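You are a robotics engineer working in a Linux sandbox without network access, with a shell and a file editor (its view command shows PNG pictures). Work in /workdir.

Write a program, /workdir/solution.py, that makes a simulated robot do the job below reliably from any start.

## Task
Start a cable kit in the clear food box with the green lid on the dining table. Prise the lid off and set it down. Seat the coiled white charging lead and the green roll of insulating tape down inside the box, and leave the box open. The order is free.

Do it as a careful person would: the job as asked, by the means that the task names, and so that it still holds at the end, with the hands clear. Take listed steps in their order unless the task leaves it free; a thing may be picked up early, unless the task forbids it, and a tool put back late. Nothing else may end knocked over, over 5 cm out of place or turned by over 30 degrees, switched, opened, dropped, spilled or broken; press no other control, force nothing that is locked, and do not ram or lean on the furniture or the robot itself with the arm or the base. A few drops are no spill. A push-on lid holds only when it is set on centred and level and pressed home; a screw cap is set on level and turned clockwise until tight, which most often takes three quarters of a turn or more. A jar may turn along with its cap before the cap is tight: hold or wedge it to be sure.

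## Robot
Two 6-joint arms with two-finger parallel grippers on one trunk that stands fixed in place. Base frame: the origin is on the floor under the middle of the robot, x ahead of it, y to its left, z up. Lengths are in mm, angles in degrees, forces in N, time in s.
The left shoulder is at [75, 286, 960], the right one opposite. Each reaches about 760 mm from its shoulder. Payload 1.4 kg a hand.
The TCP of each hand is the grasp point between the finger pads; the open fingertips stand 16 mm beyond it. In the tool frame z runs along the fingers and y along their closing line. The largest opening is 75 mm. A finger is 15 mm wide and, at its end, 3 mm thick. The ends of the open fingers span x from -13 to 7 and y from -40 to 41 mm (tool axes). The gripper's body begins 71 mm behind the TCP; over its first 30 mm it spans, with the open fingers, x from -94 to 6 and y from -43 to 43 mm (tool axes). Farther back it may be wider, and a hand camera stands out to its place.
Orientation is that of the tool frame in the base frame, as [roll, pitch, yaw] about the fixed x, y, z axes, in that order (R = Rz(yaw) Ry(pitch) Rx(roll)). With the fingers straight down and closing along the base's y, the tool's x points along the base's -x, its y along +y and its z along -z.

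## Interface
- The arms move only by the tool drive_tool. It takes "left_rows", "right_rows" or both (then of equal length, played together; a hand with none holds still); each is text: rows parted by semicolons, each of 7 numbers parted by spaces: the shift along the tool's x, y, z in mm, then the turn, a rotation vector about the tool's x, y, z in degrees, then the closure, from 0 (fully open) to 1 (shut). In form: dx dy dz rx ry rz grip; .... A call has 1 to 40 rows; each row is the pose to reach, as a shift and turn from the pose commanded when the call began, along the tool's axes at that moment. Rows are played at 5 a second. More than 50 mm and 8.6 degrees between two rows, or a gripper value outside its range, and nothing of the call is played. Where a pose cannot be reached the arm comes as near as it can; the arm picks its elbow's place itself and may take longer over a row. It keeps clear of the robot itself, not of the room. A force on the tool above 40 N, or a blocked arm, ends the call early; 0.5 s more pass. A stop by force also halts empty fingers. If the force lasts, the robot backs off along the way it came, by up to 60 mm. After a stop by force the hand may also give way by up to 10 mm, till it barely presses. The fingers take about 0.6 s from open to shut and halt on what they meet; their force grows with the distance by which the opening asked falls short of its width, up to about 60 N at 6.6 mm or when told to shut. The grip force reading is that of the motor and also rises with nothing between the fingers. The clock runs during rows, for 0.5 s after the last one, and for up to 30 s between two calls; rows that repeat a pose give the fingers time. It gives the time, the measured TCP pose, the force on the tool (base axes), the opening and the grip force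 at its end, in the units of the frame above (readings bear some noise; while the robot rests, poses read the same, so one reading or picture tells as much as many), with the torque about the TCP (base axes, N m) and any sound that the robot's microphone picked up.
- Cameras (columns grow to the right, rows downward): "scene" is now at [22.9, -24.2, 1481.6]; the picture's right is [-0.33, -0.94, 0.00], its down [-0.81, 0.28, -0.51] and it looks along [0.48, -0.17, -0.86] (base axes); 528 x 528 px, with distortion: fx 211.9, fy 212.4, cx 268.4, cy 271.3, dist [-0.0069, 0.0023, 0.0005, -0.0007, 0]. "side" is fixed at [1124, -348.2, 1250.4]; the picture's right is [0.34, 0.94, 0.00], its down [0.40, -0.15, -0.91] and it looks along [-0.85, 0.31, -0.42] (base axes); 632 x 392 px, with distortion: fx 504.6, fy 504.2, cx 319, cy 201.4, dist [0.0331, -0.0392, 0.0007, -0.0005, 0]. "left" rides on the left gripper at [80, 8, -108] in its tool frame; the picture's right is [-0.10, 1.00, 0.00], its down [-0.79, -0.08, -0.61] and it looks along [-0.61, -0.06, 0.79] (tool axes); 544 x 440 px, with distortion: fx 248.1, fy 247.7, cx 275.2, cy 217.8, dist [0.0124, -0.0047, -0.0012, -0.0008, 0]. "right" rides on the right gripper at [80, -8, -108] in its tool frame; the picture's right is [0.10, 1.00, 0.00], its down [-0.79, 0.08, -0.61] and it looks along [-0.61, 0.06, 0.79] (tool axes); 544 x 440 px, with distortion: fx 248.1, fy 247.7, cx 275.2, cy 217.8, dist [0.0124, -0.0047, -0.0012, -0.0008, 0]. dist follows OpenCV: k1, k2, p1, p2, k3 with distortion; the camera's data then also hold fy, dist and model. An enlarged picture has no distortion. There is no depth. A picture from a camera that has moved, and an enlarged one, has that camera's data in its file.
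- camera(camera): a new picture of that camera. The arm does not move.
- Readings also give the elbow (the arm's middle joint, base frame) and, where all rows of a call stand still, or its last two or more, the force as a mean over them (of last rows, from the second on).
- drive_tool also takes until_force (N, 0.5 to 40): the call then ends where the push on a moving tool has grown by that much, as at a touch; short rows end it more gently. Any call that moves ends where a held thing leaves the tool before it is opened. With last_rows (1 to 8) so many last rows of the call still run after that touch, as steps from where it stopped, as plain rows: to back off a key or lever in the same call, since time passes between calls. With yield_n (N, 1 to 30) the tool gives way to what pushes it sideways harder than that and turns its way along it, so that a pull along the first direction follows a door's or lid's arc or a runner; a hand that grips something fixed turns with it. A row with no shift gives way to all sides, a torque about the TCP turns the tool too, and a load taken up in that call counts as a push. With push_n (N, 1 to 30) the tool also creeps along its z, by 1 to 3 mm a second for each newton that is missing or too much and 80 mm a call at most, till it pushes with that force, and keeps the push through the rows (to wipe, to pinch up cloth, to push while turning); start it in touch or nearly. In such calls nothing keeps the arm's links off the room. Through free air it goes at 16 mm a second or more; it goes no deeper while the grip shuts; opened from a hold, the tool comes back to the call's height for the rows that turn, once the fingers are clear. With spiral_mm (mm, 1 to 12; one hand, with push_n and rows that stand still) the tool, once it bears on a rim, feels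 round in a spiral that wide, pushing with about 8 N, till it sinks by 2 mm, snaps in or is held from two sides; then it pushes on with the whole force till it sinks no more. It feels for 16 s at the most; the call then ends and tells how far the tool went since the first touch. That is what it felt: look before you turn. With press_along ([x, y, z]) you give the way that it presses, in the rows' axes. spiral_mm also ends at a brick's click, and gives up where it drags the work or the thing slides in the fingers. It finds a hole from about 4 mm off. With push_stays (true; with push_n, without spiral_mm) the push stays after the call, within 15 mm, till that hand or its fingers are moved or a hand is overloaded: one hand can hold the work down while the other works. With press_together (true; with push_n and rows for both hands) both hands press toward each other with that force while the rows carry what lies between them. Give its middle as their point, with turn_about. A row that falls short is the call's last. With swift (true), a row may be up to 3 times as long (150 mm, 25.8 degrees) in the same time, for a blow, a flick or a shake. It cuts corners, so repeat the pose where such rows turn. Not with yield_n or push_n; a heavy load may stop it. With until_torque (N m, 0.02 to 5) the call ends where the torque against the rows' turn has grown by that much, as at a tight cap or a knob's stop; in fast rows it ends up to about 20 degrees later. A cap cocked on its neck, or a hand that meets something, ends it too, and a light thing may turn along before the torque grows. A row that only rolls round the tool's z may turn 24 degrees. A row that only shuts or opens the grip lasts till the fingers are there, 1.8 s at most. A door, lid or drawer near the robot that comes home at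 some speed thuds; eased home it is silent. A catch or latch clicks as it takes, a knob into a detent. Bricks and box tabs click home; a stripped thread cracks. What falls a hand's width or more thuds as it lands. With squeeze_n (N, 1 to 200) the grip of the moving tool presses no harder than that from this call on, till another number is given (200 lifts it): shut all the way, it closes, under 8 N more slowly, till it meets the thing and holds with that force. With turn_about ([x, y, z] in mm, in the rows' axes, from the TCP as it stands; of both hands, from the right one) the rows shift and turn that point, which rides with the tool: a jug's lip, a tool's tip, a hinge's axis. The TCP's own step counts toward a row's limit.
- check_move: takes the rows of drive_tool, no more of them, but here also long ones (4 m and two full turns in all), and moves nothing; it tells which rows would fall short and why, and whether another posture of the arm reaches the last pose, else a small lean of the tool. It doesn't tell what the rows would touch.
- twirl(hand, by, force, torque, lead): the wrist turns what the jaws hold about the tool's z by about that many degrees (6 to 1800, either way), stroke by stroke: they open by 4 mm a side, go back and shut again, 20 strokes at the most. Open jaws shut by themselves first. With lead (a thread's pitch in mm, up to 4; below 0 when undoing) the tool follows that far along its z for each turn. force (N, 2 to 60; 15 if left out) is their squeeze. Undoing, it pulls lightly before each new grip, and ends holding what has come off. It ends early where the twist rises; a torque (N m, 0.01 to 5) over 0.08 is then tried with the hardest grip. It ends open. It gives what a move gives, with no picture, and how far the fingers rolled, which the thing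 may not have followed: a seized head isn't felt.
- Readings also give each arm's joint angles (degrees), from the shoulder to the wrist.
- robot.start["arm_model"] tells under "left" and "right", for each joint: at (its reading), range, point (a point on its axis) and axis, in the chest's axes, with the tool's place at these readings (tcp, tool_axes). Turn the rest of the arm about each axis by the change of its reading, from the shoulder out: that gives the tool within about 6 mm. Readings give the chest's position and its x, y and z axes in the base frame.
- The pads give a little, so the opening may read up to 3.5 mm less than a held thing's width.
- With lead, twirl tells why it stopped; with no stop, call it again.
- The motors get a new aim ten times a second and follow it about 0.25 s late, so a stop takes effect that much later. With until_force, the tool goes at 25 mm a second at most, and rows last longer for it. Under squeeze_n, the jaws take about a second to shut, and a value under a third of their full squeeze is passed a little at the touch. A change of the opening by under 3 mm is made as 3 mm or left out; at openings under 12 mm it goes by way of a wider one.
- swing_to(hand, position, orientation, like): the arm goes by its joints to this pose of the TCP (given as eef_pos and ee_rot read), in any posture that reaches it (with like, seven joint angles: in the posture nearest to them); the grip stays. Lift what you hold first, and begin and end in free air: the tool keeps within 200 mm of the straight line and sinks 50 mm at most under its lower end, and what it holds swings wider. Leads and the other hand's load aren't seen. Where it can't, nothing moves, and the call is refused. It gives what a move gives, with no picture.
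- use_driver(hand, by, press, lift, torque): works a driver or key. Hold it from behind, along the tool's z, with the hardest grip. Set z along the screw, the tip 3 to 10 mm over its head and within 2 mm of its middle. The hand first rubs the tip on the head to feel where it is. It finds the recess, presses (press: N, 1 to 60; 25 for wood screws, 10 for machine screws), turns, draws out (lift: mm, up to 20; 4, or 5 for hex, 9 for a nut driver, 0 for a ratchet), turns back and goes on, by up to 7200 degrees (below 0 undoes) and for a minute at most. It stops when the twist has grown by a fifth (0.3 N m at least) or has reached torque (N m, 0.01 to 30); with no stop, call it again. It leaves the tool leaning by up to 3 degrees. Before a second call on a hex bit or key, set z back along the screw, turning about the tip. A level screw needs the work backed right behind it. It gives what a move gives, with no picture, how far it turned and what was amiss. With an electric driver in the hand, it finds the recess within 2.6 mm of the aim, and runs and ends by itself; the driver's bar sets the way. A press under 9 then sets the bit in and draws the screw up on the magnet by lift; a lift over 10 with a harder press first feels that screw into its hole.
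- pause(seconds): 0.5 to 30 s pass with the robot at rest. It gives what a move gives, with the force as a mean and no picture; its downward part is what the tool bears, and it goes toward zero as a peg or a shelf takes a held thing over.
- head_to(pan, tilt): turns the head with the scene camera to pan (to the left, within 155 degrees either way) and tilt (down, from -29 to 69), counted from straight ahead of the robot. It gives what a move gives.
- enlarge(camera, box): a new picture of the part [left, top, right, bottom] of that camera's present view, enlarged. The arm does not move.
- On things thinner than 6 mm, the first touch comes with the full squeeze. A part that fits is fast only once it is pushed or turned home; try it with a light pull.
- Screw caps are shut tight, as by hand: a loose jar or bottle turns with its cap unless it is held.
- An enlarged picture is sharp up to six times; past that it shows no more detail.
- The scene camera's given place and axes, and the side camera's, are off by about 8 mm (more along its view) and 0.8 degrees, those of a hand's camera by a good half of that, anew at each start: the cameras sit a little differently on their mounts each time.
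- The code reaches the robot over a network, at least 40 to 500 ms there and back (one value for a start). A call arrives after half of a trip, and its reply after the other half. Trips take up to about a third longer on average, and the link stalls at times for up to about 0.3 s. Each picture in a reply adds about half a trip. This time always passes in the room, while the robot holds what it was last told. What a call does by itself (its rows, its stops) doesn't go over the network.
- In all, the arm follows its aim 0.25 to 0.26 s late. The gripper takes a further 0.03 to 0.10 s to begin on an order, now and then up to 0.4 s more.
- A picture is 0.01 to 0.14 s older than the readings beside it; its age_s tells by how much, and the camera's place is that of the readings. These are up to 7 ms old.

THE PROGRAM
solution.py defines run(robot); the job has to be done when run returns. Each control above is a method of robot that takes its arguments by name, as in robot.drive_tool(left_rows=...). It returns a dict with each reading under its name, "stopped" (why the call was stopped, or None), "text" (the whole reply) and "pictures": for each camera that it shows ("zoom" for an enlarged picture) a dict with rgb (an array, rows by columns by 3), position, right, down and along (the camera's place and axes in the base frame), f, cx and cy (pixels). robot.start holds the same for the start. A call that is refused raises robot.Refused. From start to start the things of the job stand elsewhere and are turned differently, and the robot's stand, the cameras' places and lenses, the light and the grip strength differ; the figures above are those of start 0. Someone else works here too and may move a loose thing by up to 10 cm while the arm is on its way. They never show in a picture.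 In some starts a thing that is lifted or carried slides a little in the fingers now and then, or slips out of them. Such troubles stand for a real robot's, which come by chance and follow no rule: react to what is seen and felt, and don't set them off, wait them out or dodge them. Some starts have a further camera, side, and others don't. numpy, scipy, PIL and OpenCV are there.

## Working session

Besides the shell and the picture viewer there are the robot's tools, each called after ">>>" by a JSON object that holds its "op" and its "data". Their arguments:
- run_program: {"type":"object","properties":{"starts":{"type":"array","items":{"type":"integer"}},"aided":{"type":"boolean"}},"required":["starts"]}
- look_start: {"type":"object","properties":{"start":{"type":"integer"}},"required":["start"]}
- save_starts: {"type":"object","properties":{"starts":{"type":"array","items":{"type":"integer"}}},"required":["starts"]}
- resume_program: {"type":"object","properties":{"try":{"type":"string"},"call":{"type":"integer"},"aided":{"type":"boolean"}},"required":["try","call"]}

Start 0 reads:
time: 0.0
left_eef_pos: [264.5, 66.3, 1021.3]
left_ee_rot: [-179.7, 0.1, 179.8]
left_wrist_force: [-0.7, 0.3, -0.5]
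left_torque: [0.0, 0.0, 0.0]
left_finger_gap: 75.0
left_grasp_force: 0.0
left_joint angles: [43.2, 16.0, 0.0, 76.9, 86.9, 89.9, 43.0]
left_elbow: [127.1, 236.9, 1214.2]
right_eef_pos: [295.5, -160.7, 1023.5]
right_ee_rot: [179.6, 0.9, -179.8]
right_wrist_force: [-0.9, 0.6, 0.1]
right_torque: [0.0, 0.03, 0.0]
right_finger_gap: 75.0
right_grasp_force: 0.0
right_joint angles: [26.5, 8.6, 0.0, 85.3, 85.1, 90.0, 26.4]
right_elbow: [113.0, -273.1, 1221.0]
chest position: [-0.0, -0.1, 960.1]
chest axes: [[1.0, -0.0002, 0.0], [0.0002, 1.0, 0.0], [0.0, 0.0, 1.0]]
head pan, tilt: [-19.3, 59.2]
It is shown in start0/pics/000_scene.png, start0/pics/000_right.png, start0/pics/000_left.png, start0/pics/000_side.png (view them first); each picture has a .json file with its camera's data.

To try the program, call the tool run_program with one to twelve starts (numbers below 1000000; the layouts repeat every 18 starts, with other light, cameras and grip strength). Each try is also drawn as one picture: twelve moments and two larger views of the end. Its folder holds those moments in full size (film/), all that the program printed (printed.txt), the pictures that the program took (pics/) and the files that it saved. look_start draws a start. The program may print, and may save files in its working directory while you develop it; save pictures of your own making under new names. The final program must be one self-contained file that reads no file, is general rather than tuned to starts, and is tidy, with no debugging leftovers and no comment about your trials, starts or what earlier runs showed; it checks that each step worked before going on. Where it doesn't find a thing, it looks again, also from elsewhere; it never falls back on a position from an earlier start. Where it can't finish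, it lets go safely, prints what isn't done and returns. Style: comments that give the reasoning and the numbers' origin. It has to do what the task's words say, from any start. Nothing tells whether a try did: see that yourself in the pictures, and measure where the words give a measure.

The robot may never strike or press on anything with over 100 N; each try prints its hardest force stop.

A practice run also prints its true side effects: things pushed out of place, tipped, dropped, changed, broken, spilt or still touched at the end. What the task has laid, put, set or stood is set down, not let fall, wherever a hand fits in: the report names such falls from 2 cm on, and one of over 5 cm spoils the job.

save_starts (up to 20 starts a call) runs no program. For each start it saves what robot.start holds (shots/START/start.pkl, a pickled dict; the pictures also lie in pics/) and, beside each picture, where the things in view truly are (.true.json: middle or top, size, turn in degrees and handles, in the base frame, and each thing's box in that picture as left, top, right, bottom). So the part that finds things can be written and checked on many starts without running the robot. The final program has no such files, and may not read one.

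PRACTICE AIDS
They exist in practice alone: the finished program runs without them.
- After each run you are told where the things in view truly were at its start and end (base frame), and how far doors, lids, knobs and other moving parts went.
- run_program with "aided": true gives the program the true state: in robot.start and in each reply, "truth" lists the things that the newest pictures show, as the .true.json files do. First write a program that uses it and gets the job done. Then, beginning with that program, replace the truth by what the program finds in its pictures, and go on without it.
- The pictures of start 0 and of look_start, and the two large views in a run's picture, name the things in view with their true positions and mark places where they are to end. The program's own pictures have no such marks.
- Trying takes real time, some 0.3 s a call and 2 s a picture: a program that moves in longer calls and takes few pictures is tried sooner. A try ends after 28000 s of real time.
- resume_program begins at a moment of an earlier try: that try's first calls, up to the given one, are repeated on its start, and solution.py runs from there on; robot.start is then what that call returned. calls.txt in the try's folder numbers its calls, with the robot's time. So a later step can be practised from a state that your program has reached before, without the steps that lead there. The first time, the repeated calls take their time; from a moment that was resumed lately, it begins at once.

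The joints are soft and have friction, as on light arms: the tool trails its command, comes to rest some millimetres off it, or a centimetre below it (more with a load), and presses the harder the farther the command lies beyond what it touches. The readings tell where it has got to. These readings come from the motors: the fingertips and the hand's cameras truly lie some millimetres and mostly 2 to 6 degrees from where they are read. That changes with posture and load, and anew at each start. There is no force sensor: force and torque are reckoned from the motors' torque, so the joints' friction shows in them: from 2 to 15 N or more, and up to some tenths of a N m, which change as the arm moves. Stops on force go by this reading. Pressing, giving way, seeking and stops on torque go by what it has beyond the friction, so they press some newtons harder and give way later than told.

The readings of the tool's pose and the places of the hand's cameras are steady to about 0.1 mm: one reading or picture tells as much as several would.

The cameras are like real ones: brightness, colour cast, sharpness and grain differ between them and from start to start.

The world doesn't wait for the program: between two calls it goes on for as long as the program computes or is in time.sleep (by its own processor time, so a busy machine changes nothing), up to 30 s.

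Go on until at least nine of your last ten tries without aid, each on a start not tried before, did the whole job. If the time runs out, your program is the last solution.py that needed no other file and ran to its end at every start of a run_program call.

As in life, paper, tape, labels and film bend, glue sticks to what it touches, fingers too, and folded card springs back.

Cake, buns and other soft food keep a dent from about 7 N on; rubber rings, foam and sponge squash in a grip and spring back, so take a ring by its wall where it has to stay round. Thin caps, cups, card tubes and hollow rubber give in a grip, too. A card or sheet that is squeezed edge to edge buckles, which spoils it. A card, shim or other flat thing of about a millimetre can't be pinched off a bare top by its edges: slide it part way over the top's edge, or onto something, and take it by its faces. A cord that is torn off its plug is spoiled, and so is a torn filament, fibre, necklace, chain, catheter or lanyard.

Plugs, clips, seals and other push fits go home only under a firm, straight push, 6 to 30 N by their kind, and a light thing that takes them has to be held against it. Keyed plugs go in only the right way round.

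```bash
cd /workdir; ls -laR . | head -50; for f in start0/pics/*.json; do echo $f; cat $f; echo; done; nproc; free -g; python3 -c "import cv2, scipy, numpy; print(cv2.__version__, scipy.__version__, numpy.__version__)"; pip list 2>/dev/null
```

```text
.:
total 16
drwxr-xr-x  4 agent agent 4096 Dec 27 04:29 .
drwxr-xr-x 22 root  root  4096 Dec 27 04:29 ..
drwxr-xr-x  2 agent agent 4096 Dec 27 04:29 pics
drwxr-xr-x  3 agent agent 4096 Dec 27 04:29 start0

./pics:
total 8
drwxr-xr-x 2 agent agent 4096 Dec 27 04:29 .
drwxr-xr-x 4 agent agent 4096 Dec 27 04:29 ..

./start0:
total 12
drwxr-xr-x 3 agent agent 4096 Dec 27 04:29 .
drwxr-xr-x 4 agent agent 4096 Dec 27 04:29 ..
drwxr-xr-x 2 agent agent 4096 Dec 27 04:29 pics

./start0/pics:
total 1520
drwxr-xr-x 2 agent agent   4096 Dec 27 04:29 .
drwxr-xr-x 3 agent agent   4096 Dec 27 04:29 ..
-rw-r--r-- 1 agent agent    276 Jan  1  1970 000_left.json
-rw-r--r-- 1 agent agent 371954 Jan  1  1970 000_left.png
-rw-r--r-- 1 agent agent    276 Jan  1  1970 000_right.json
-rw-r--r-- 1 agent agent 348176 Jan  1  1970 000_right.png
-rw-r--r-- 1 agent agent    275 Jan  1  1970 000_scene.json
-rw-r--r-- 1 agent agent 446173 Jan  1  1970 000_scene.png
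-rw-r--r-- 1 agent agent    275 Jan  1  1970 000_side.json
-rw-r--r-- 1 agent agent 358629 Jan  1  1970 000_side.png
start0/pics/000_left.json
{"position": [185.1, 75.2, 1129.7], "right": [0.1028, 0.9947, -0.0036], "down": [0.7856, -0.079, 0.6137], "along": [0.6102, -0.0659, -0.7895], "f": 248.1, "cx": 275.2, "cy": 217.8, "fy": 247.7, "dist": [0.0124, -0.0047, -0.0012, -0.0008, 0], "model": "radial", "age_s": 0.028}
start0/pics/000_right.json
{"position": [214.2, -169.3, 1130.5], "right": [-0.0996, 0.995, 0.0068], "down": [0.7767, 0.0735, 0.6255], "along": [0.6219, 0.0676, -0.7801], "f": 248.1, "cx": 275.2, "cy": 217.8, "fy": 247.7, "dist": [0.0124, -0.0047, -0.0012, -0.0008, 0], "model": "radial", "age_s": 0.036}
start0/pics/000_scene.json
{"position": [22.9, -24.2, 1481.6], "right": [-0.3314, -0.9435, 0.0], "down": [-0.8102, 0.2846, -0.5125], "along": [0.4835, -0.1699, -0.8587], "f": 211.9, "cx": 268.4, "cy": 271.3, "fy": 212.4, "dist": [-0.0069, 0.0023, 0.0005, -0.0007, 0], "model": "radial", "age_s": 0.054}
start0/pics/000_side.json
{"position": [1124.0, -348.2, 1250.4], "right": [0.3432, 0.9393, 0.0], "down": [0.398, -0.1454, -0.9058], "along": [-0.8508, 0.3109, -0.4237], "f": 504.6, "cx": 319.0, "cy": 201.4, "fy": 504.2, "dist": [0.0331, -0.0392, 0.0007, -0.0005, 0], "model": "radial", "age_s": 0.037}
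2
               total        used        free      shared  buff/cache   available
Mem:               3           0           3           0           0           3
Swap:              0           0           0
4.12.0 1.16.1 2.3.5
```

View /workdir/start0/pics/000_scene.png

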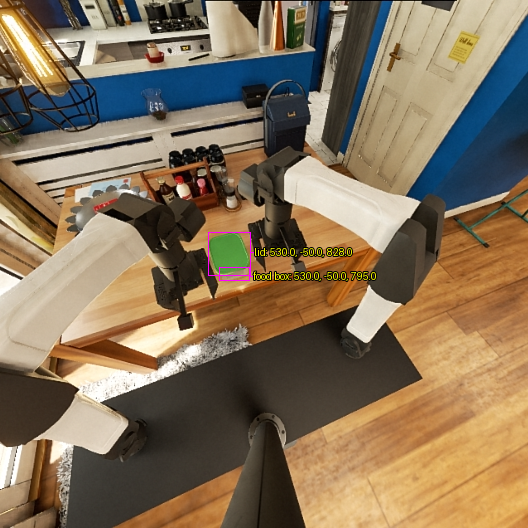

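View /workdir/start0/pics/000_right.png

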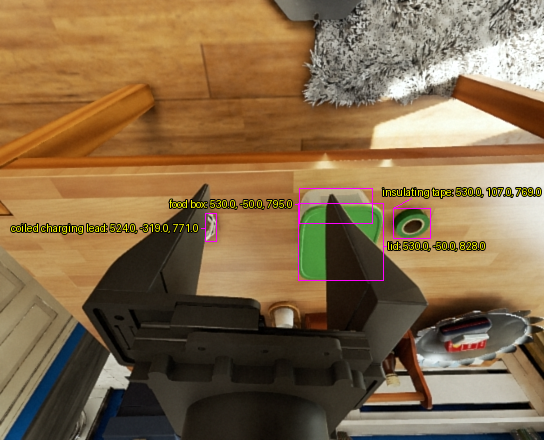

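View /workdir/start0/pics/000_left.png

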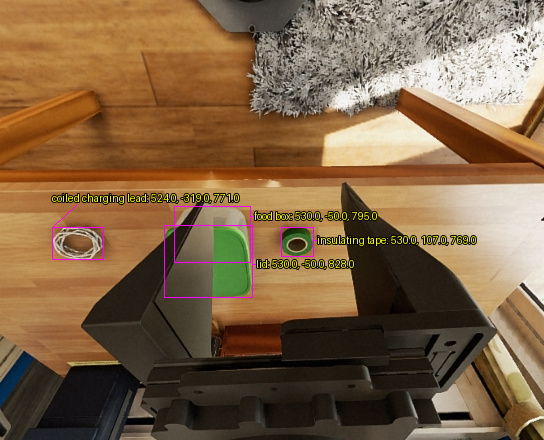

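View /workdir/start0/pics/000_side.png

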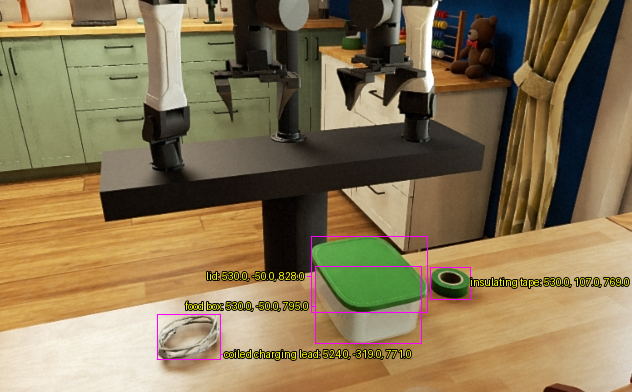

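>>> {"op": "save_starts", "data": {"starts": [0,1,2,3,4,5,6,7,8,9,10,11,12,13,14,15,16,17]}}

```text
shots/0: start.pkl, pics/000_scene.true.json, pics/000_right.true.json, pics/000_left.true.json, pics/000_side.true.json
shots/1: start.pkl, pics/000_scene.true.json, pics/000_right.true.json, pics/000_left.true.json, pics/000_side.true.json
shots/2: start.pkl, pics/000_scene.true.json, pics/000_right.true.json, pics/000_left.true.json, pics/000_side.true.json
shots/3: start.pkl, pics/000_scene.true.json, pics/000_right.true.json, pics/000_left.true.json, pics/000_side.true.json
shots/4: start.pkl, pics/000_scene.true.json, pics/000_right.true.json, pics/000_left.true.json, pics/000_side.true.json
shots/5: start.pkl, pics/000_scene.true.json, pics/000_right.true.json, pics/000_left.true.json, pics/000_side.true.json
shots/6: start.pkl, pics/000_scene.true.json, pics/000_right.true.json, pics/000_left.true.json, pics/000_side.true.json
shots/7: start.pkl, pics/000_scene.true.json, pics/000_right.true.json, pics/000_left.true.json, pics/000_side.true.json
shots/8: start.pkl, pics/000_scene.true.json, pics/000_right.true.json, pics/000_left.true.json, pics/000_side.true.json
shots/9: start.pkl, pics/000_scene.true.json, pics/000_right.true.json, pics/000_left.true.json, pics/000_side.true.json
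shots/10: start.pkl, pics/000_scene.true.json, pics/000_right.true.json, pics/000_left.true.json, pics/000_side.true.json
shots/11: start.pkl, pics/000_scene.true.json, pics/000_right.true.json, pics/000_left.true.json, pics/000_side.true.json
shots/12: start.pkl, pics/000_scene.true.json, pics/000_right.true.json, pics/000_left.true.json, pics/000_side.true.json
shots/13: start.pkl, pics/000_scene.true.json, pics/000_right.true.json, pics/000_left.true.json, pics/000_side.true.json
shots/14: start.pkl, pics/000_scene.true.json, pics/000_right.true.json, pics/000_left.true.json, pics/000_side.true.json
shots/15: start.pkl, pics/000_scene.true.json, pics/000_right.true.json, pics/000_left.true.json, pics/000_side.true.json
shots/16: start.pkl, pics/000_scene.true.json, pics/000_right.true.json, pics/000_left.true.json, pics/000_side.true.json
shots/17: start.pkl, pics/000_scene.true.json, pics/000_right.true.json, pics/000_left.true.json, pics/000_side.true.json
```

```bash
cd /workdir; ls -R shots/0 shots/1; for f in shots/0/pics/*.true.json; do echo $f; cat $f; echo; done; python3 -c "
import pickle
s=pickle.load(open('shots/0/start.pkl','rb'))
for k,v in s.items():
    if k=='pictures':
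        for c,p in v.items():
            print(c,{a:(b.shape if hasattr(b,'shape') else b) for a,b in p.items()})
    else: print(repr(k),repr(v))
"
```

```text
shots/0:
pics
start.pkl

shots/0/pics:
000_left.json
000_left.png
000_left.true.json
000_right.json
000_right.png
000_right.true.json
000_scene.json
000_scene.png
000_scene.true.json
000_side.json
000_side.png
000_side.true.json

shots/1:
pics
start.pkl

shots/1/pics:
000_left.json
000_left.png
000_left.true.json
000_right.json
000_right.png
000_right.true.json
000_scene.json
000_scene.png
000_scene.true.json
000_side.json
000_side.png
000_side.true.json
shots/0/pics/000_left.true.json
{"time_s": 0.0, "things": [{"name": "food box", "centre": [530.0, -50.0, 795.0], "size": [176.0, 130.0, 69.0], "yaw": 0.0, "tilt": 0, "foot_top_z": [760.0, 829.0], "box": [174, 206, 250, 262]}, {"name": "coiled charging lead", "centre": [524.0, -319.0, 771.0], "size": [68.0, 65.0, 22.0], "yaw": -144.0, "tilt": 0, "foot_top_z": [760.0, 782.0], "box": [52, 227, 103, 259]}, {"name": "insulating tape", "centre": [530.0, 107.0, 769.0], "size": [62.0, 62.0, 19.0], "yaw": -125.0, "tilt": 0, "foot_top_z": [760.0, 779.0], "box": [281, 227, 313, 256]}, {"name": "lid", "centre": [530.0, -50.0, 828.0], "size": [187.0, 138.0, 10.0], "yaw": 0.0, "tilt": 0, "foot_top_z": [823.0, 833.0], "box": [164, 225, 252, 297]}]}
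shots/0/pics/000_right.true.json
{"time_s": 0.0, "things": [{"name": "food box", "centre": [530.0, -50.0, 795.0], "size": [176.0, 130.0, 69.0], "yaw": 0.0, "tilt": 0, "foot_top_z": [760.0, 829.0], "box": [299, 188, 372, 223]}, {"name": "coiled charging lead", "centre": [524.0, -319.0, 771.0], "size": [68.0, 65.0, 22.0], "yaw": -144.0, "tilt": 0, "foot_top_z": [760.0, 782.0], "box": [205, 213, 216, 241]}, {"name": "insulating tape", "centre": [530.0, 107.0, 769.0], "size": [62.0, 62.0, 19.0], "yaw": -125.0, "tilt": 0, "foot_top_z": [760.0, 779.0], "box": [393, 208, 430, 238]}, {"name": "lid", "centre": [530.0, -50.0, 828.0], "size": [187.0, 138.0, 10.0], "yaw": 0.0, "tilt": 0, "foot_top_z": [823.0, 833.0], "box": [298, 203, 383, 280]}]}
shots/0/pics/000_scene.true.json
{"time_s": 0.0, "things": [{"name": "food box", "centre": [530.0, -50.0, 795.0], "size": [176.0, 130.0, 69.0], "yaw": 0.0, "tilt": 0, "foot_top_z": [760.0, 829.0], "box": [219, 267, 249, 280]}, {"name": "coiled charging lead", "centre": [524.0, -319.0, 771.0], "size": [68.0, 65.0, 22.0], "yaw": -144.0, "tilt": 0, "foot_top_z": [760.0, 782.0]}, {"name": "insulating tape", "centre": [530.0, 107.0, 769.0], "size": [62.0, 62.0, 19.0], "yaw": -125.0, "tilt": 0, "foot_top_z": [760.0, 779.0]}, {"name": "lid", "centre": [530.0, -50.0, 828.0], "size": [187.0, 138.0, 10.0], "yaw": 0.0, "tilt": 0, "foot_top_z": [823.0, 833.0], "box": [208, 232, 250, 275]}]}
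shots/0/pics/000_side.true.json
{"time_s": 0.0, "things": [{"name": "food box", "centre": [530.0, -50.0, 795.0], "size": [176.0, 130.0, 69.0], "yaw": 0.0, "tilt": 0, "foot_top_z": [760.0, 829.0], "box": [315, 266, 421, 343]}, {"name": "coiled charging lead", "centre": [524.0, -319.0, 771.0], "size": [68.0, 65.0, 22.0], "yaw": -144.0, "tilt": 0, "foot_top_z": [760.0, 782.0], "box": [157, 314, 220, 359]}, {"name": "insulating tape", "centre": [530.0, 107.0, 769.0], "size": [62.0, 62.0, 19.0], "yaw": -125.0, "tilt": 0, "foot_top_z": [760.0, 779.0], "box": [430, 267, 470, 299]}, {"name": "lid", "centre": [530.0, -50.0, 828.0], "size": [187.0, 138.0, 10.0], "yaw": 0.0, "tilt": 0, "foot_top_z": [823.0, 833.0], "box": [311, 236, 427, 312]}]}
'stopped' None
'text' 'time: 0.0\nleft_eef_pos: [264.5, 66.3, 1021.3]\nleft_ee_rot: [-179.7, 0.1, 179.8]\nleft_wrist_force: [-0.7, 0.3, -0.5]\nleft_torque: [0.0, 0.0, 0.0]\nleft_finger_gap: 75.0\nleft_grasp_force: 0.0\nleft_joint angles: [43.2, 16.0, 0.0, 76.9, 86.9, 89.9, 43.0]\nleft_elbow: [127.1, 236.9, 1214.2]\nright_eef_pos: [295.5, -160.7, 1023.5]\nright_ee_rot: [179.6, 0.9, -179.8]\nright_wrist_force: [-0.9, 0.6, 0.1]\nright_torque: [0.0, 0.03, 0.0]\nright_finger_gap: 75.0\nright_grasp_force: 0.0\nright_joint angles: [26.5, 8.6, 0.0, 85.3, 85.1, 90.0, 26.4]\nright_elbow: [113.0, -273.1, 1221.0]\nchest position: [-0.0, -0.1, 960.1]\nchest axes: [[1.0, -0.0002, 0.0], [0.0002, 1.0, 0.0], [0.0, 0.0, 1.0]]\nhead pan, tilt: [-19.3, 59.2]'
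'time' 0.0
'left_eef_pos' [264.5, 66.3, 1021.3]
'left_ee_rot' [-179.7, 0.1, 179.8]
'left_wrist_force' [-0.7, 0.3, -0.5]
'left_torque' [0.0, 0.0, 0.0]
'left_finger_gap' 75.0
'left_grasp_force' 0.0
'left_joint angles' [43.2, 16.0, 0.0, 76.9, 86.9, 89.9, 43.0]
'left_elbow' [127.1, 236.9, 1214.2]
'right_eef_pos' [295.5, -160.7, 1023.5]
'right_ee_rot' [179.6, 0.9, -179.8]
'right_wrist_force' [-0.9, 0.6, 0.1]
'right_torque' [0.0, 0.03, 0.0]
'right_finger_gap' 75.0
'right_grasp_force' 0.0
'right_joint angles' [26.5, 8.6, 0.0, 85.3, 85.1, 90.0, 26.4]
'right_elbow' [113.0, -273.1, 1221.0]
'chest position' [-0.0, -0.1, 960.1]
'chest axes' [[1.0, -0.0002, 0.0], [0.0002, 1.0, 0.0], [0.0, 0.0, 1.0]]
'head pan, tilt' [-19.3, 59.2]
scene {'position': (3,), 'right': (3,), 'down': (3,), 'along': (3,), 'f': 211.9, 'cx': 268.4, 'cy': 271.3, 'fy': 212.4, 'dist': (5,), 'model': 'radial', 'age_s': 0.054, 'rgb': (528, 528, 3)}
right {'position': (3,), 'right': (3,), 'down': (3,), 'along': (3,), 'f': 248.1, 'cx': 275.2, 'cy': 217.8, 'fy': 247.7, 'dist': (5,), 'model': 'radial', 'age_s': 0.036, 'rgb': (440, 544, 3)}
left {'position': (3,), 'right': (3,), 'down': (3,), 'along': (3,), 'f': 248.1, 'cx': 275.2, 'cy': 217.8, 'fy': 247.7, 'dist': (5,), 'model': 'radial', 'age_s': 0.028, 'rgb': (440, 544, 3)}
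side {'position': (3,), 'right': (3,), 'down': (3,), 'along': (3,), 'f': 504.6, 'cx': 319.0, 'cy': 201.4, 'fy': 504.2, 'dist': (5,), 'model': 'radial', 'age_s': 0.037, 'rgb': (392, 632, 3)}
'arm_model' {'left': {'at': [43.23, 15.96, 0.0, 76.89, 86.91, 89.88, 43.0], 'range': [[-148.0, 173.0], [-88.0, 118.0], [0.0, 0.0], [2.0, 175.0], [-88.0, 88.0], [2.0, 178.0], [-118.0, 118.0]], 'point': [[60.0, 300.0, -40.9], [74.6, 286.3, 0.0], [74.6, 286.3, 0.0], [127.4, 236.6, 253.8], [307.9, 66.9, 301.6], [336.9, 39.7, 227.8], [308.2, 66.6, 192.3]], 'axis': [[0.0, 0.0, -1.0], [0.685, 0.7286, 0.0], [0.0, 0.0, 0.0], [0.685, 0.7286, 0.0], [0.685, 0.7286, 0.0], [0.7286, -0.685, 0.0042], [-0.0017, 0.0044, 1.0]], 'slides': [False, False, False, False, False, False, False], 'tcp': [264.4, 66.2, 61.2], 'tool_axes': [[-1.0, 0.0041, -0.0017], [0.0041, 1.0, -0.0044], [0.0017, -0.0044, -1.0]]}, 'right': {'at': [26.54, 8.6, 0.0, 85.26, 85.11, 90.01, 26.37], 'range': [[-148.0, 173.0], [-88.0, 118.0], [0.0, 0.0], [2.0, 175.0], [-88.0, 88.0], [2.0, 178.0], [-118.0, 118.0]], 'point': [[60.0, -300.0, -40.9], [77.9, -291.0, 0.0], [77.9, -291.0, 0.0], [113.2, -273.4, 261.0], [335.5, -162.4, 304.4], [372.0, -144.1, 231.1], [337.3, -161.5, 195.1]], 'axis': [[0.0, 0.0, 1.0], [-0.4468, 0.8946, 0.0], [0.0, 0.0, 0.0], [-0.4468, 0.8946, 0.0], [-0.4468, 0.8946, 0.0], [-0.8945, -0.4468, -0.0179], [0.0161, 0.0078, -0.9998]], 'slides': [False, False, False, False, False, False, False], 'tcp': [295.4, -160.6, 63.4], 'tool_axes': [[-0.9999, -0.0028, -0.0162], [-0.003, 1.0, 0.0077], [0.0161, 0.0078, -0.9998]]}}
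```

```bash
cd /workdir; cat > summ.py <<'E'
import pickle, json, glob, sys
import numpy as np
for i in range(18):
    s=pickle.load(open(f'shots/{i}/start.pkl','rb'))
    th={}
    for f in glob.glob(f'shots/{i}/pics/*.true.json'):
        for t in json.load(open(f))['things']:
            th[t['name']]=t
    print(i, list(s['pictures']), s['left_eef_pos'], s['right_eef_pos'], s['head pan, tilt'], s['chest position'], s['pictures']['scene']['f'], s['pictures']['left']['f'])
    for n,t in sorted(th.items()):
        print('    ',n,t['centre'],t['size'],t['yaw'],t['foot_top_z'], {k:v for k,v in t.items() if k not in ('name','centre','size','yaw','foot_top_z','box','tilt')})
E
python3 summ.py
cat > mont.py <<'E'
import cv2, numpy as np, sys
for cam in ['scene','left','right','side']:
  for part in range(2):
    ims=[]
    for i in range(part*9,part*9+9):
        im=cv2.imread(f'shots/{i}/pics/000_{cam}.png')
        if im is None: im=np.zeros((392,632,3),np.uint8)
        im=cv2.resize(im,(544,440) if cam!='scene' else (528,528))
        cv2.putText(im,str(i),(5,25),0,1,(0,0,255),2)
        ims.append(im)
    cv2.imwrite(f'pics/m_{cam}_{part}.png',np.vstack([np.hstack(ims[r*3:r*3+3]) for r in range(3)]))
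E
python3 mont.py
```

```text
0 ['scene', 'right', 'left', 'side'] [264.5, 66.3, 1021.3] [295.5, -160.7, 1023.5] [-19.3, 59.2] [-0.0, -0.1, 960.1] 211.9 248.1
     coiled charging lead [524.0, -319.0, 771.0] [68.0, 65.0, 22.0] -144.0 [760.0, 782.0] {}
     food box [530.0, -50.0, 795.0] [176.0, 130.0, 69.0] 0.0 [760.0, 829.0] {}
     insulating tape [530.0, 107.0, 769.0] [62.0, 62.0, 19.0] -125.0 [760.0, 779.0] {}
     lid [530.0, -50.0, 828.0] [187.0, 138.0, 10.0] 0.0 [823.0, 833.0] {}
1 ['scene', 'right', 'left', 'side'] [253.0, 101.4, 1020.7] [303.0, -141.8, 1020.8] [-2.3, 54.1] [-0.0, 0.1, 960.0] 244.4 248.1
     coiled charging lead [589.0, -289.0, 771.0] [68.0, 65.0, 22.0] 52.0 [760.0, 782.0] {}Traceback (most recent call last):
  File "/workdir/summ.py", line 11, in <module>
    print('    ',n,t['centre'],t['size'],t['yaw'],t['foot_top_z'], {k:v for k,v in t.items() if k not in ('name','centre','size','yaw','foot_top_z','box','tilt')})
                   ~^^^^^^^^^^
KeyError: 'centre'
```

```bash
cd /workdir; cat shots/1/pics/*.true.json; echo; sed -i "s/print('    ',n.*/print('    ',{k:v for k,v in t.items() if k not in ('box',)})/" summ.py; python3 summ.py
```

```text
{"time_s": 0.0, "things": [{"name": "food box", "centre": [530.0, 0.0, 795.0], "size": [176.0, 130.0, 69.0], "yaw": 0.0, "tilt": 0, "foot_top_z": [760.0, 829.0], "box": [214, 214, 272, 261]}, {"name": "coiled charging lead", "centre": [589.0, -289.0, 771.0], "size": [68.0, 65.0, 22.0], "yaw": 52.0, "tilt": 0, "foot_top_z": [760.0, 782.0], "box": [98, 262, 133, 289]}, {"name": "food box", "top": [530.0, 0.0, 764.0], "size": [118.0, 87.0], "yaw": 0.0}, {"name": "insulating tape", "centre": [563.0, 191.0, 769.0], "size": [62.0, 62.0, 19.0], "yaw": -39.0, "tilt": 0, "foot_top_z": [760.0, 779.0], "box":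 [318, 240, 348, 267]}, {"name": "lid", "centre": [530.0, 0.0, 828.0], "size": [187.0, 138.0, 10.0], "yaw": 0.0, "tilt": 0, "foot_top_z": [823.0, 833.0], "box": [213, 232, 275, 302]}]}{"time_s": 0.0, "things": [{"name": "food box", "centre": [530.0, 0.0, 795.0], "size": [176.0, 130.0, 69.0], "yaw": 0.0, "tilt": 0, "foot_top_z": [760.0, 829.0], "box": [298, 205, 380, 270]}, {"name": "coiled charging lead", "centre": [589.0, -289.0, 771.0], "size": [68.0, 65.0, 22.0], "yaw": 52.0, "tilt": 0, "foot_top_z": [760.0, 782.0], "box": [199, 239, 206, 262]}, {"name": "food box", "top": [530.0, 0.0, 764.0], "size": [118.0, 87.0], "yaw": 0.0}, {"name": "insulating tape", "centre": [563.0, 191.0, 769.0], "size": [62.0, 62.0, 19.0], "yaw": -39.0, "tilt": 0, "foot_top_z": [760.0, 779.0], "box": [402, 251, 437, 278]}, {"name": "lid", "centre": [530.0, 0.0, 828.0], "size": [187.0, 138.0, 10.0], "yaw": 0.0, "tilt": 0, "foot_top_z": [823.0, 833.0], "box": [296, 222, 391, 299]}]}{"time_s": 0.0, "things": [{"name": "food box", "centre": [530.0, 0.0, 795.0], "size": [176.0, 130.0, 69.0], "yaw": 0.0, "tilt": 0, "foot_top_z": [760.0, 829.0], "box": [242, 287, 278, 298]}, {"name": "coiled charging lead", "centre": [589.0, -289.0, 771.0], "size": [68.0, 65.0, 22.0], "yaw": 52.0, "tilt": 0, "foot_top_z": [760.0, 782.0]}, {"name": "food box", "top": [530.0, 0.0, 764.0], "size": [118.0, 87.0], "yaw": 0.0}, {"name": "insulating tape", "centre": [563.0, 191.0, 769.0], "size": [62.0, 62.0, 19.0], "yaw": -39.0, "tilt": 0, "foot_top_z": [760.0, 779.0]}, {"name": "lid", "centre": [530.0, 0.0, 828.0], "size": [187.0, 138.0, 10.0], "yaw": 0.0, "tilt": 0, "foot_top_z": [823.0, 833.0], "box": [239, 245, 280, 291]}]}{"time_s": 0.0, "things": [{"name": "food box", "centre": [530.0, 0.0, 795.0], "size": [176.0,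 130.0, 69.0], "yaw": 0.0, "tilt": 0, "foot_top_z": [760.0, 829.0], "box": [324, 224, 419, 276]}, {"name": "coiled charging lead", "centre": [589.0, -289.0, 771.0], "size": [68.0, 65.0, 22.0], "yaw": 52.0, "tilt": 0, "foot_top_z": [760.0, 782.0], "box": [259, 307, 308, 359]}, {"name": "food box", "top": [530.0, 0.0, 764.0], "size": [118.0, 87.0], "yaw": 0.0}, {"name": "insulating tape", "centre": [563.0, 191.0, 769.0], "size": [62.0, 62.0, 19.0], "yaw": -39.0, "tilt": 0, "foot_top_z": [760.0, 779.0], "box": [418, 211, 447, 231]}, {"name": "lid", "centre": [530.0, 0.0, 828.0], "size": [187.0, 138.0, 10.0], "yaw": 0.0, "tilt": 0, "foot_top_z": [823.0, 833.0], "box": [321, 198, 423, 250]}]}
0 ['scene', 'right', 'left', 'side'] [264.5, 66.3, 1021.3] [295.5, -160.7, 1023.5] [-19.3, 59.2] [-0.0, -0.1, 960.1] 211.9 248.1
     {'name': 'coiled charging lead', 'centre': [524.0, -319.0, 771.0], 'size': [68.0, 65.0, 22.0], 'yaw': -144.0, 'tilt': 0, 'foot_top_z': [760.0, 782.0]}
     {'name': 'food box', 'centre': [530.0, -50.0, 795.0], 'size': [176.0, 130.0, 69.0], 'yaw': 0.0, 'tilt': 0, 'foot_top_z': [760.0, 829.0]}
     {'name': 'insulating tape', 'centre': [530.0, 107.0, 769.0], 'size': [62.0, 62.0, 19.0], 'yaw': -125.0, 'tilt': 0, 'foot_top_z': [760.0, 779.0]}
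     {'name': 'lid', 'centre': [530.0, -50.0, 828.0], 'size': [187.0, 138.0, 10.0], 'yaw': 0.0, 'tilt': 0, 'foot_top_z': [823.0, 833.0]}
1 ['scene', 'right', 'left', 'side'] [253.0, 101.4, 1020.7] [303.0, -141.8, 1020.8] [-2.3, 54.1] [-0.0, 0.1, 960.0] 244.4 248.1
     {'name': 'coiled charging lead', 'centre': [589.0, -289.0, 771.0], 'size': [68.0, 65.0, 22.0], 'yaw': 52.0, 'tilt': 0, 'foot_top_z': [760.0, 782.0]}
     {'name': 'food box', 'top': [530.0, 0.0, 764.0], 'size': [118.0, 87.0], 'yaw': 0.0}
     {'name': 'insulating tape', 'centre': [563.0, 191.0, 769.0], 'size': [62.0, 62.0, 19.0], 'yaw': -39.0, 'tilt': 0, 'foot_top_z': [760.0, 779.0]}
     {'name': 'lid', 'centre': [530.0, 0.0, 828.0], 'size': [187.0, 138.0, 10.0], 'yaw': 0.0, 'tilt': 0, 'foot_top_z': [823.0, 833.0]}
2 ['scene', 'right', 'left', 'side'] [264.6, 66.1, 1021.9] [303.4, -140.7, 1020.0] [-15.7, 55.4] [-0.1, 0.1, 960.1] 207.1 248.1
     {'name': 'coiled charging lead', 'centre': [594.0, -291.0, 771.0], 'size': [68.0, 65.0, 22.0], 'yaw': 135.0, 'tilt': 0, 'foot_top_z': [760.0, 782.0]}
     {'name': 'food box', 'centre': [480.0, -50.0, 795.0], 'size': [176.0, 130.0, 69.0], 'yaw': 0.0, 'tilt': 0, 'foot_top_z': [760.0, 829.0]}
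     {'name': 'insulating tape', 'centre': [568.0, 164.0, 769.0], 'size': [62.0, 62.0, 19.0], 'yaw': 135.0, 'tilt': 0, 'foot_top_z': [760.0, 779.0]}
     {'name': 'lid', 'centre': [480.0, -50.0, 828.0], 'size': [187.0, 138.0, 10.0], 'yaw': 0.0, 'tilt': 0, 'foot_top_z': [823.0, 833.0]}
3 ['scene', 'right', 'left', 'side'] [266.2, 64.8, 1021.3] [295.0, -155.7, 1020.4] [-4.1, 59.8] [-0.1, -0.0, 960.0] 245.2 248.1
     {'name': 'coiled charging lead', 'centre': [471.0, -281.0, 771.0], 'size': [68.0, 65.0, 22.0], 'yaw': -86.0, 'tilt': 0, 'foot_top_z': [760.0, 782.0]}
     {'name': 'food box', 'centre': [530.0, -50.0, 795.0], 'size': [176.0, 130.0, 69.0], 'yaw': 0.0, 'tilt': 0, 'foot_top_z': [760.0, 829.0]}
     {'name': 'insulating tape', 'centre': [579.0, 76.0, 769.0], 'size': [62.0, 62.0, 19.0], 'yaw': 140.0, 'tilt': 0, 'foot_top_z': [760.0, 779.0]}
     {'name': 'lid', 'centre': [530.0, -50.0, 828.0], 'size': [187.0, 138.0, 10.0], 'yaw': 0.0, 'tilt': 0, 'foot_top_z': [823.0, 833.0]}
4 ['scene', 'right', 'left', 'side'] [286.9, 172.8, 1020.4] [258.8, -88.1, 1020.9] [8.5, 53.7] [0.0, -0.3, 960.1] 211.7 248.1
     {'name': 'coiled charging lead', 'centre': [647.0, -231.0, 771.0], 'size': [68.0, 65.0, 22.0], 'yaw': -40.0, 'tilt': 0, 'foot_top_z': [760.0, 782.0]}
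     {'name': 'food box', 'centre': [530.0, 50.0, 795.0], 'size': [176.0, 130.0, 69.0], 'yaw': 0.0, 'tilt': 0, 'foot_top_z': [760.0, 829.0]}
     {'name': 'insulating tape', 'centre': [500.0, 252.0, 769.0], 'size': [62.0, 62.0, 19.0], 'yaw': -52.0, 'tilt': 0, 'foot_top_z': [760.0, 779.0]}
     {'name': 'lid', 'centre': [530.0, 50.0, 828.0], 'size': [187.0, 138.0, 10.0], 'yaw': 0.0, 'tilt': 0, 'foot_top_z': [823.0, 833.0]}
5 ['scene', 'right', 'left', 'side'] [300.8, 141.3, 1021.2] [258.1, -86.9, 1020.6] [13.8, 46.6] [-0.1, 0.1, 960.0] 254.1 248.1
     {'name': 'coiled charging lead', 'centre': [512.0, -82.0, 771.0], 'size': [68.0, 65.0, 22.0], 'yaw': 33.0, 'tilt': 0, 'foot_top_z': [760.0, 782.0]}
     {'name': 'food box', 'centre': [530.0, 50.0, 795.0], 'size': [176.0, 130.0, 69.0], 'yaw': 0.0, 'tilt': 0, 'foot_top_z': [760.0, 829.0]}
     {'name': 'insulating tape', 'centre': [505.0, 199.0, 769.0], 'size': [62.0, 62.0, 19.0], 'yaw': 36.0, 'tilt': 0, 'foot_top_z': [760.0, 779.0]}
     {'name': 'lid', 'centre': [530.0, 50.0, 828.0], 'size': [187.0, 138.0, 10.0], 'yaw': 0.0, 'tilt': 0, 'foot_top_z': [823.0, 833.0]}
6 ['scene', 'right', 'left', 'side'] [287.3, 172.3, 1020.6] [259.5, -80.7, 1021.1] [-0.3, 54.3] [-0.2, -0.1, 960.0] 223.2 248.1
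     {'name': 'coiled charging lead', 'centre': [534.0, -101.0, 771.0], 'size': [68.0, 65.0, 22.0], 'yaw': 180.0, 'tilt': 0, 'foot_top_z': [760.0, 782.0]}
     {'name': 'food box', 'centre': [530.0, 50.0, 795.0], 'size': [176.0, 130.0, 69.0], 'yaw': 0.0, 'tilt': 0, 'foot_top_z': [760.0, 829.0]}
     {'name': 'insulating tape', 'centre': [482.0, 187.0, 769.0], 'size': [62.0, 62.0, 19.0], 'yaw': -99.0, 'tilt': 0, 'foot_top_z': [760.0, 779.0]}
     {'name': 'lid', 'centre': [530.0, 50.0, 828.0], 'size': [187.0, 138.0, 10.0], 'yaw': 0.0, 'tilt': 0, 'foot_top_z': [823.0, 833.0]}
7 ['scene', 'right', 'left', 'side'] [272.9, 192.4, 1020.2] [263.3, -70.5, 1020.5] [9.4, 50.6] [-0.0, 0.1, 959.9] 234.0 248.1
     {'name': 'coiled charging lead', 'centre': [540.0, -131.0, 771.0], 'size': [68.0, 65.0, 22.0], 'yaw': 87.0, 'tilt': 0, 'foot_top_z': [760.0, 782.0]}
     {'name': 'food box', 'top': [480.0, 50.0, 764.0], 'size': [118.0, 87.0], 'yaw': 0.0}
     {'name': 'insulating tape', 'centre': [501.0, 291.0, 769.0], 'size': [62.0, 62.0, 19.0], 'yaw': 7.0, 'tilt': 0, 'foot_top_z': [760.0, 779.0]}
     {'name': 'lid', 'centre': [480.0, 50.0, 828.0], 'size': [187.0, 138.0, 10.0], 'yaw': 0.0, 'tilt': 0, 'foot_top_z': [823.0, 833.0]}
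8 ['scene', 'right', 'left', 'side'] [257.9, 89.8, 1021.4] [284.1, -176.5, 1020.6] [4.1, 68.1] [-0.1, 0.1, 960.0] 238.4 248.1
     {'name': 'coiled charging lead', 'centre': [591.0, -207.0, 771.0], 'size': [68.0, 65.0, 22.0], 'yaw': -133.0, 'tilt': 0, 'foot_top_z': [760.0, 782.0]}
     {'name': 'food box', 'centre': [480.0, -50.0, 795.0], 'size': [176.0, 130.0, 69.0], 'yaw': 0.0, 'tilt': 0, 'foot_top_z': [760.0, 829.0]}
     {'name': 'insulating tape', 'centre': [492.0, 139.0, 769.0], 'size': [62.0, 62.0, 19.0], 'yaw': -121.0, 'tilt': 0, 'foot_top_z': [760.0, 779.0]}
     {'name': 'lid', 'centre': [480.0, -50.0, 828.0], 'size': [187.0, 138.0, 10.0], 'yaw': 0.0, 'tilt': 0, 'foot_top_z': [823.0, 833.0]}
9 ['scene', 'right', 'left', 'side'] [298.4, 150.8, 1020.8] [261.8, -74.7, 1021.0] [4.4, 60.3] [-0.1, -0.1, 959.9] 265.2 248.1
     {'name': 'coiled charging lead', 'centre': [614.0, -157.0, 771.0], 'size': [68.0, 65.0, 22.0], 'yaw': -96.0, 'tilt': 0, 'foot_top_z': [760.0, 782.0]}
     {'name': 'food box', 'centre': [480.0, 50.0, 795.0], 'size': [176.0, 130.0, 69.0], 'yaw': 0.0, 'tilt': 0, 'foot_top_z': [760.0, 829.0]}
     {'name': 'insulating tape', 'centre': [418.0, 346.0, 769.0], 'size': [62.0, 62.0, 19.0], 'yaw': -42.0, 'tilt': 0, 'foot_top_z': [760.0, 779.0]}
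     {'name': 'lid', 'centre': [480.0, 50.0, 828.0], 'size': [187.0, 138.0, 10.0], 'yaw': 0.0, 'tilt': 0, 'foot_top_z': [823.0, 833.0]}
10 ['scene', 'right', 'left', 'side'] [257.2, 92.7, 1020.7] [253.8, -102.1, 1020.4] [6.0, 56.6] [-0.0, 0.1, 959.9] 206.3 248.1
     {'name': 'coiled charging lead', 'centre': [479.0, -248.0, 771.0], 'size': [68.0, 65.0, 22.0], 'yaw': -130.0, 'tilt': 0, 'foot_top_z': [760.0, 782.0]}
     {'name': 'food box', 'centre': [530.0, 0.0, 795.0], 'size': [176.0, 130.0, 69.0], 'yaw': 0.0, 'tilt': 0, 'foot_top_z': [760.0, 829.0]}
     {'name': 'insulating tape', 'centre': [454.0, 127.0, 769.0], 'size': [62.0, 62.0, 19.0], 'yaw': -132.0, 'tilt': 0, 'foot_top_z': [760.0, 779.0]}
     {'name': 'lid', 'centre': [530.0, 0.0, 828.0], 'size': [187.0, 138.0, 10.0], 'yaw': 0.0, 'tilt': 0, 'foot_top_z': [823.0, 833.0]}
11 ['scene', 'right', 'left', 'side'] [246.9, 111.4, 1021.5] [255.2, -98.1, 1020.5] [6.8, 54.5] [0.2, -0.1, 959.8] 228.8 248.1
     {'name': 'coiled charging lead', 'centre': [449.0, -195.0, 771.0], 'size': [68.0, 65.0, 22.0], 'yaw': 92.0, 'tilt': 0, 'foot_top_z': [760.0, 782.0]}
     {'name': 'food box', 'centre': [480.0, 0.0, 795.0], 'size': [176.0, 130.0, 69.0], 'yaw': 0.0, 'tilt': 0, 'foot_top_z': [760.0, 829.0]}
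     {'name': 'insulating tape', 'centre': [385.0, 220.0, 769.0], 'size': [62.0, 62.0, 19.0], 'yaw': 174.0, 'tilt': 0, 'foot_top_z': [760.0, 779.0]}
     {'name': 'lid', 'centre': [480.0, 0.0, 828.0], 'size': [187.0, 138.0, 10.0], 'yaw': 0.0, 'tilt': 0, 'foot_top_z': [823.0, 833.0]}
12 ['scene', 'right', 'left', 'side'] [254.3, 102.1, 1020.2] [287.5, -168.1, 1020.1] [-9.1, 64.0] [-0.1, 0.2, 959.8] 229.1 248.1
     {'name': 'coiled charging lead', 'centre': [445.0, -232.0, 771.0], 'size': [68.0, 65.0, 22.0], 'yaw': -52.0, 'tilt': 0, 'foot_top_z': [760.0, 782.0]}
     {'name': 'food box', 'centre': [530.0, -50.0, 795.0], 'size': [176.0, 130.0, 69.0], 'yaw': 0.0, 'tilt': 0, 'foot_top_z': [760.0, 829.0]}
     {'name': 'insulating tape', 'centre': [622.0, 106.0, 769.0], 'size': [62.0, 62.0, 19.0], 'yaw': 129.0, 'tilt': 0, 'foot_top_z': [760.0, 779.0]}
     {'name': 'lid', 'centre': [530.0, -50.0, 828.0], 'size': [187.0, 138.0, 10.0], 'yaw': 0.0, 'tilt': 0, 'foot_top_z': [823.0, 833.0]}
13 ['scene', 'right', 'left', 'side'] [250.9, 110.7, 1019.7] [299.0, -147.6, 1020.5] [-7.9, 62.1] [-0.0, 0.1, 960.0] 256.8 248.1
     {'name': 'coiled charging lead', 'centre': [606.0, -179.0, 771.0], 'size': [68.0, 65.0, 22.0], 'yaw': -2.0, 'tilt': 0, 'foot_top_z': [760.0, 782.0]}
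     {'name': 'food box', 'centre': [530.0, -50.0, 795.0], 'size': [176.0, 130.0, 69.0], 'yaw': 0.0, 'tilt': 0, 'foot_top_z': [760.0, 829.0]}
     {'name': 'insulating tape', 'centre': [565.0, 171.0, 769.0], 'size': [62.0, 62.0, 19.0], 'yaw': -175.0, 'tilt': 0, 'foot_top_z': [760.0, 779.0]}
     {'name': 'lid', 'centre': [530.0, -50.0, 828.0], 'size': [187.0, 138.0, 10.0], 'yaw': 0.0, 'tilt': 0, 'foot_top_z': [823.0, 833.0]}
14 ['scene', 'right', 'left', 'side'] [281.7, 179.9, 1020.1] [263.9, -67.0, 1021.3] [-6.5, 58.2] [-0.2, 0.0, 960.1] 262.7 248.1
     {'name': 'coiled charging lead', 'centre': [545.0, -106.0, 771.0], 'size': [68.0, 65.0, 22.0], 'yaw': 52.0, 'tilt': 0, 'foot_top_z': [760.0, 782.0]}
     {'name': 'food box', 'centre': [480.0, 50.0, 795.0], 'size': [176.0, 130.0, 69.0], 'yaw': 0.0, 'tilt': 0, 'foot_top_z': [760.0, 829.0]}
     {'name': 'insulating tape', 'centre': [392.0, 200.0, 769.0], 'size': [62.0, 62.0, 19.0], 'yaw': 81.0, 'tilt': 0, 'foot_top_z': [760.0, 779.0]}
     {'name': 'lid', 'centre': [480.0, 50.0, 828.0], 'size': [187.0, 138.0, 10.0], 'yaw': 0.0, 'tilt': 0, 'foot_top_z': [823.0, 833.0]}
15 ['scene', 'right', 'left', 'side'] [260.1, 77.7, 1021.4] [249.1, -109.2, 1020.6] [-18.3, 44.0] [0.0, 0.1, 960.1] 230.6 248.1
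     {'name': 'coiled charging lead', 'centre': [670.0, -256.0, 771.0], 'size': [68.0, 65.0, 22.0], 'yaw': -110.0, 'tilt': 0, 'foot_top_z': [760.0, 782.0]}
     {'name': 'food box', 'centre': [580.0, -50.0, 795.0], 'size': [176.0, 130.0, 69.0], 'yaw': 0.0, 'tilt': 0, 'foot_top_z': [760.0, 829.0]}
     {'name': 'insulating tape', 'centre': [631.0, 92.0, 769.0], 'size': [62.0, 62.0, 19.0], 'yaw': 151.0, 'tilt': 0, 'foot_top_z': [760.0, 779.0]}
     {'name': 'lid', 'centre': [580.0, -50.0, 828.0], 'size': [187.0, 138.0, 10.0], 'yaw': 0.0, 'tilt': 0, 'foot_top_z': [823.0, 833.0]}
16 ['scene', 'right', 'left', 'side'] [267.0, 60.7, 1021.1] [275.6, -187.6, 1020.5] [-13.0, 46.3] [0.1, 0.0, 959.9] 260.9 248.1
     {'name': 'coiled charging lead', 'centre': [591.0, -361.0, 771.0], 'size': [68.0, 65.0, 22.0], 'yaw': 162.0, 'tilt': 0, 'foot_top_z': [760.0, 782.0]}
     {'name': 'food box', 'top': [580.0, -50.0, 764.0], 'size': [118.0, 87.0], 'yaw': 0.0}
     {'name': 'insulating tape', 'centre': [669.0, 122.0, 769.0], 'size': [62.0, 62.0, 19.0], 'yaw': 103.0, 'tilt': 0, 'foot_top_z': [760.0, 779.0]}
     {'name': 'lid', 'centre': [580.0, -50.0, 828.0], 'size': [187.0, 138.0, 10.0], 'yaw': 0.0, 'tilt': 0, 'foot_top_z': [823.0, 833.0]}
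17 ['scene', 'right', 'left', 'side'] [302.6, 138.5, 1021.4] [253.3, -99.3, 1020.2] [0.2, 48.4] [-0.0, -0.0, 960.1] 216.4 248.1
     {'name': 'coiled charging lead', 'centre': [699.0, -151.0, 771.0], 'size': [68.0, 65.0, 22.0], 'yaw': 129.0, 'tilt': 0, 'foot_top_z': [760.0, 782.0]}
     {'name': 'food box', 'top': [530.0, 0.0, 764.0], 'size': [118.0, 87.0], 'yaw': 0.0}
     {'name': 'insulating tape', 'centre': [523.0, 185.0, 769.0], 'size': [62.0, 62.0, 19.0], 'yaw': -114.0, 'tilt': 0, 'foot_top_z': [760.0, 779.0]}
     {'name': 'lid', 'centre': [530.0, 0.0, 828.0], 'size': [187.0, 138.0, 10.0], 'yaw': 0.0, 'tilt': 0, 'foot_top_z': [823.0, 833.0]}
```

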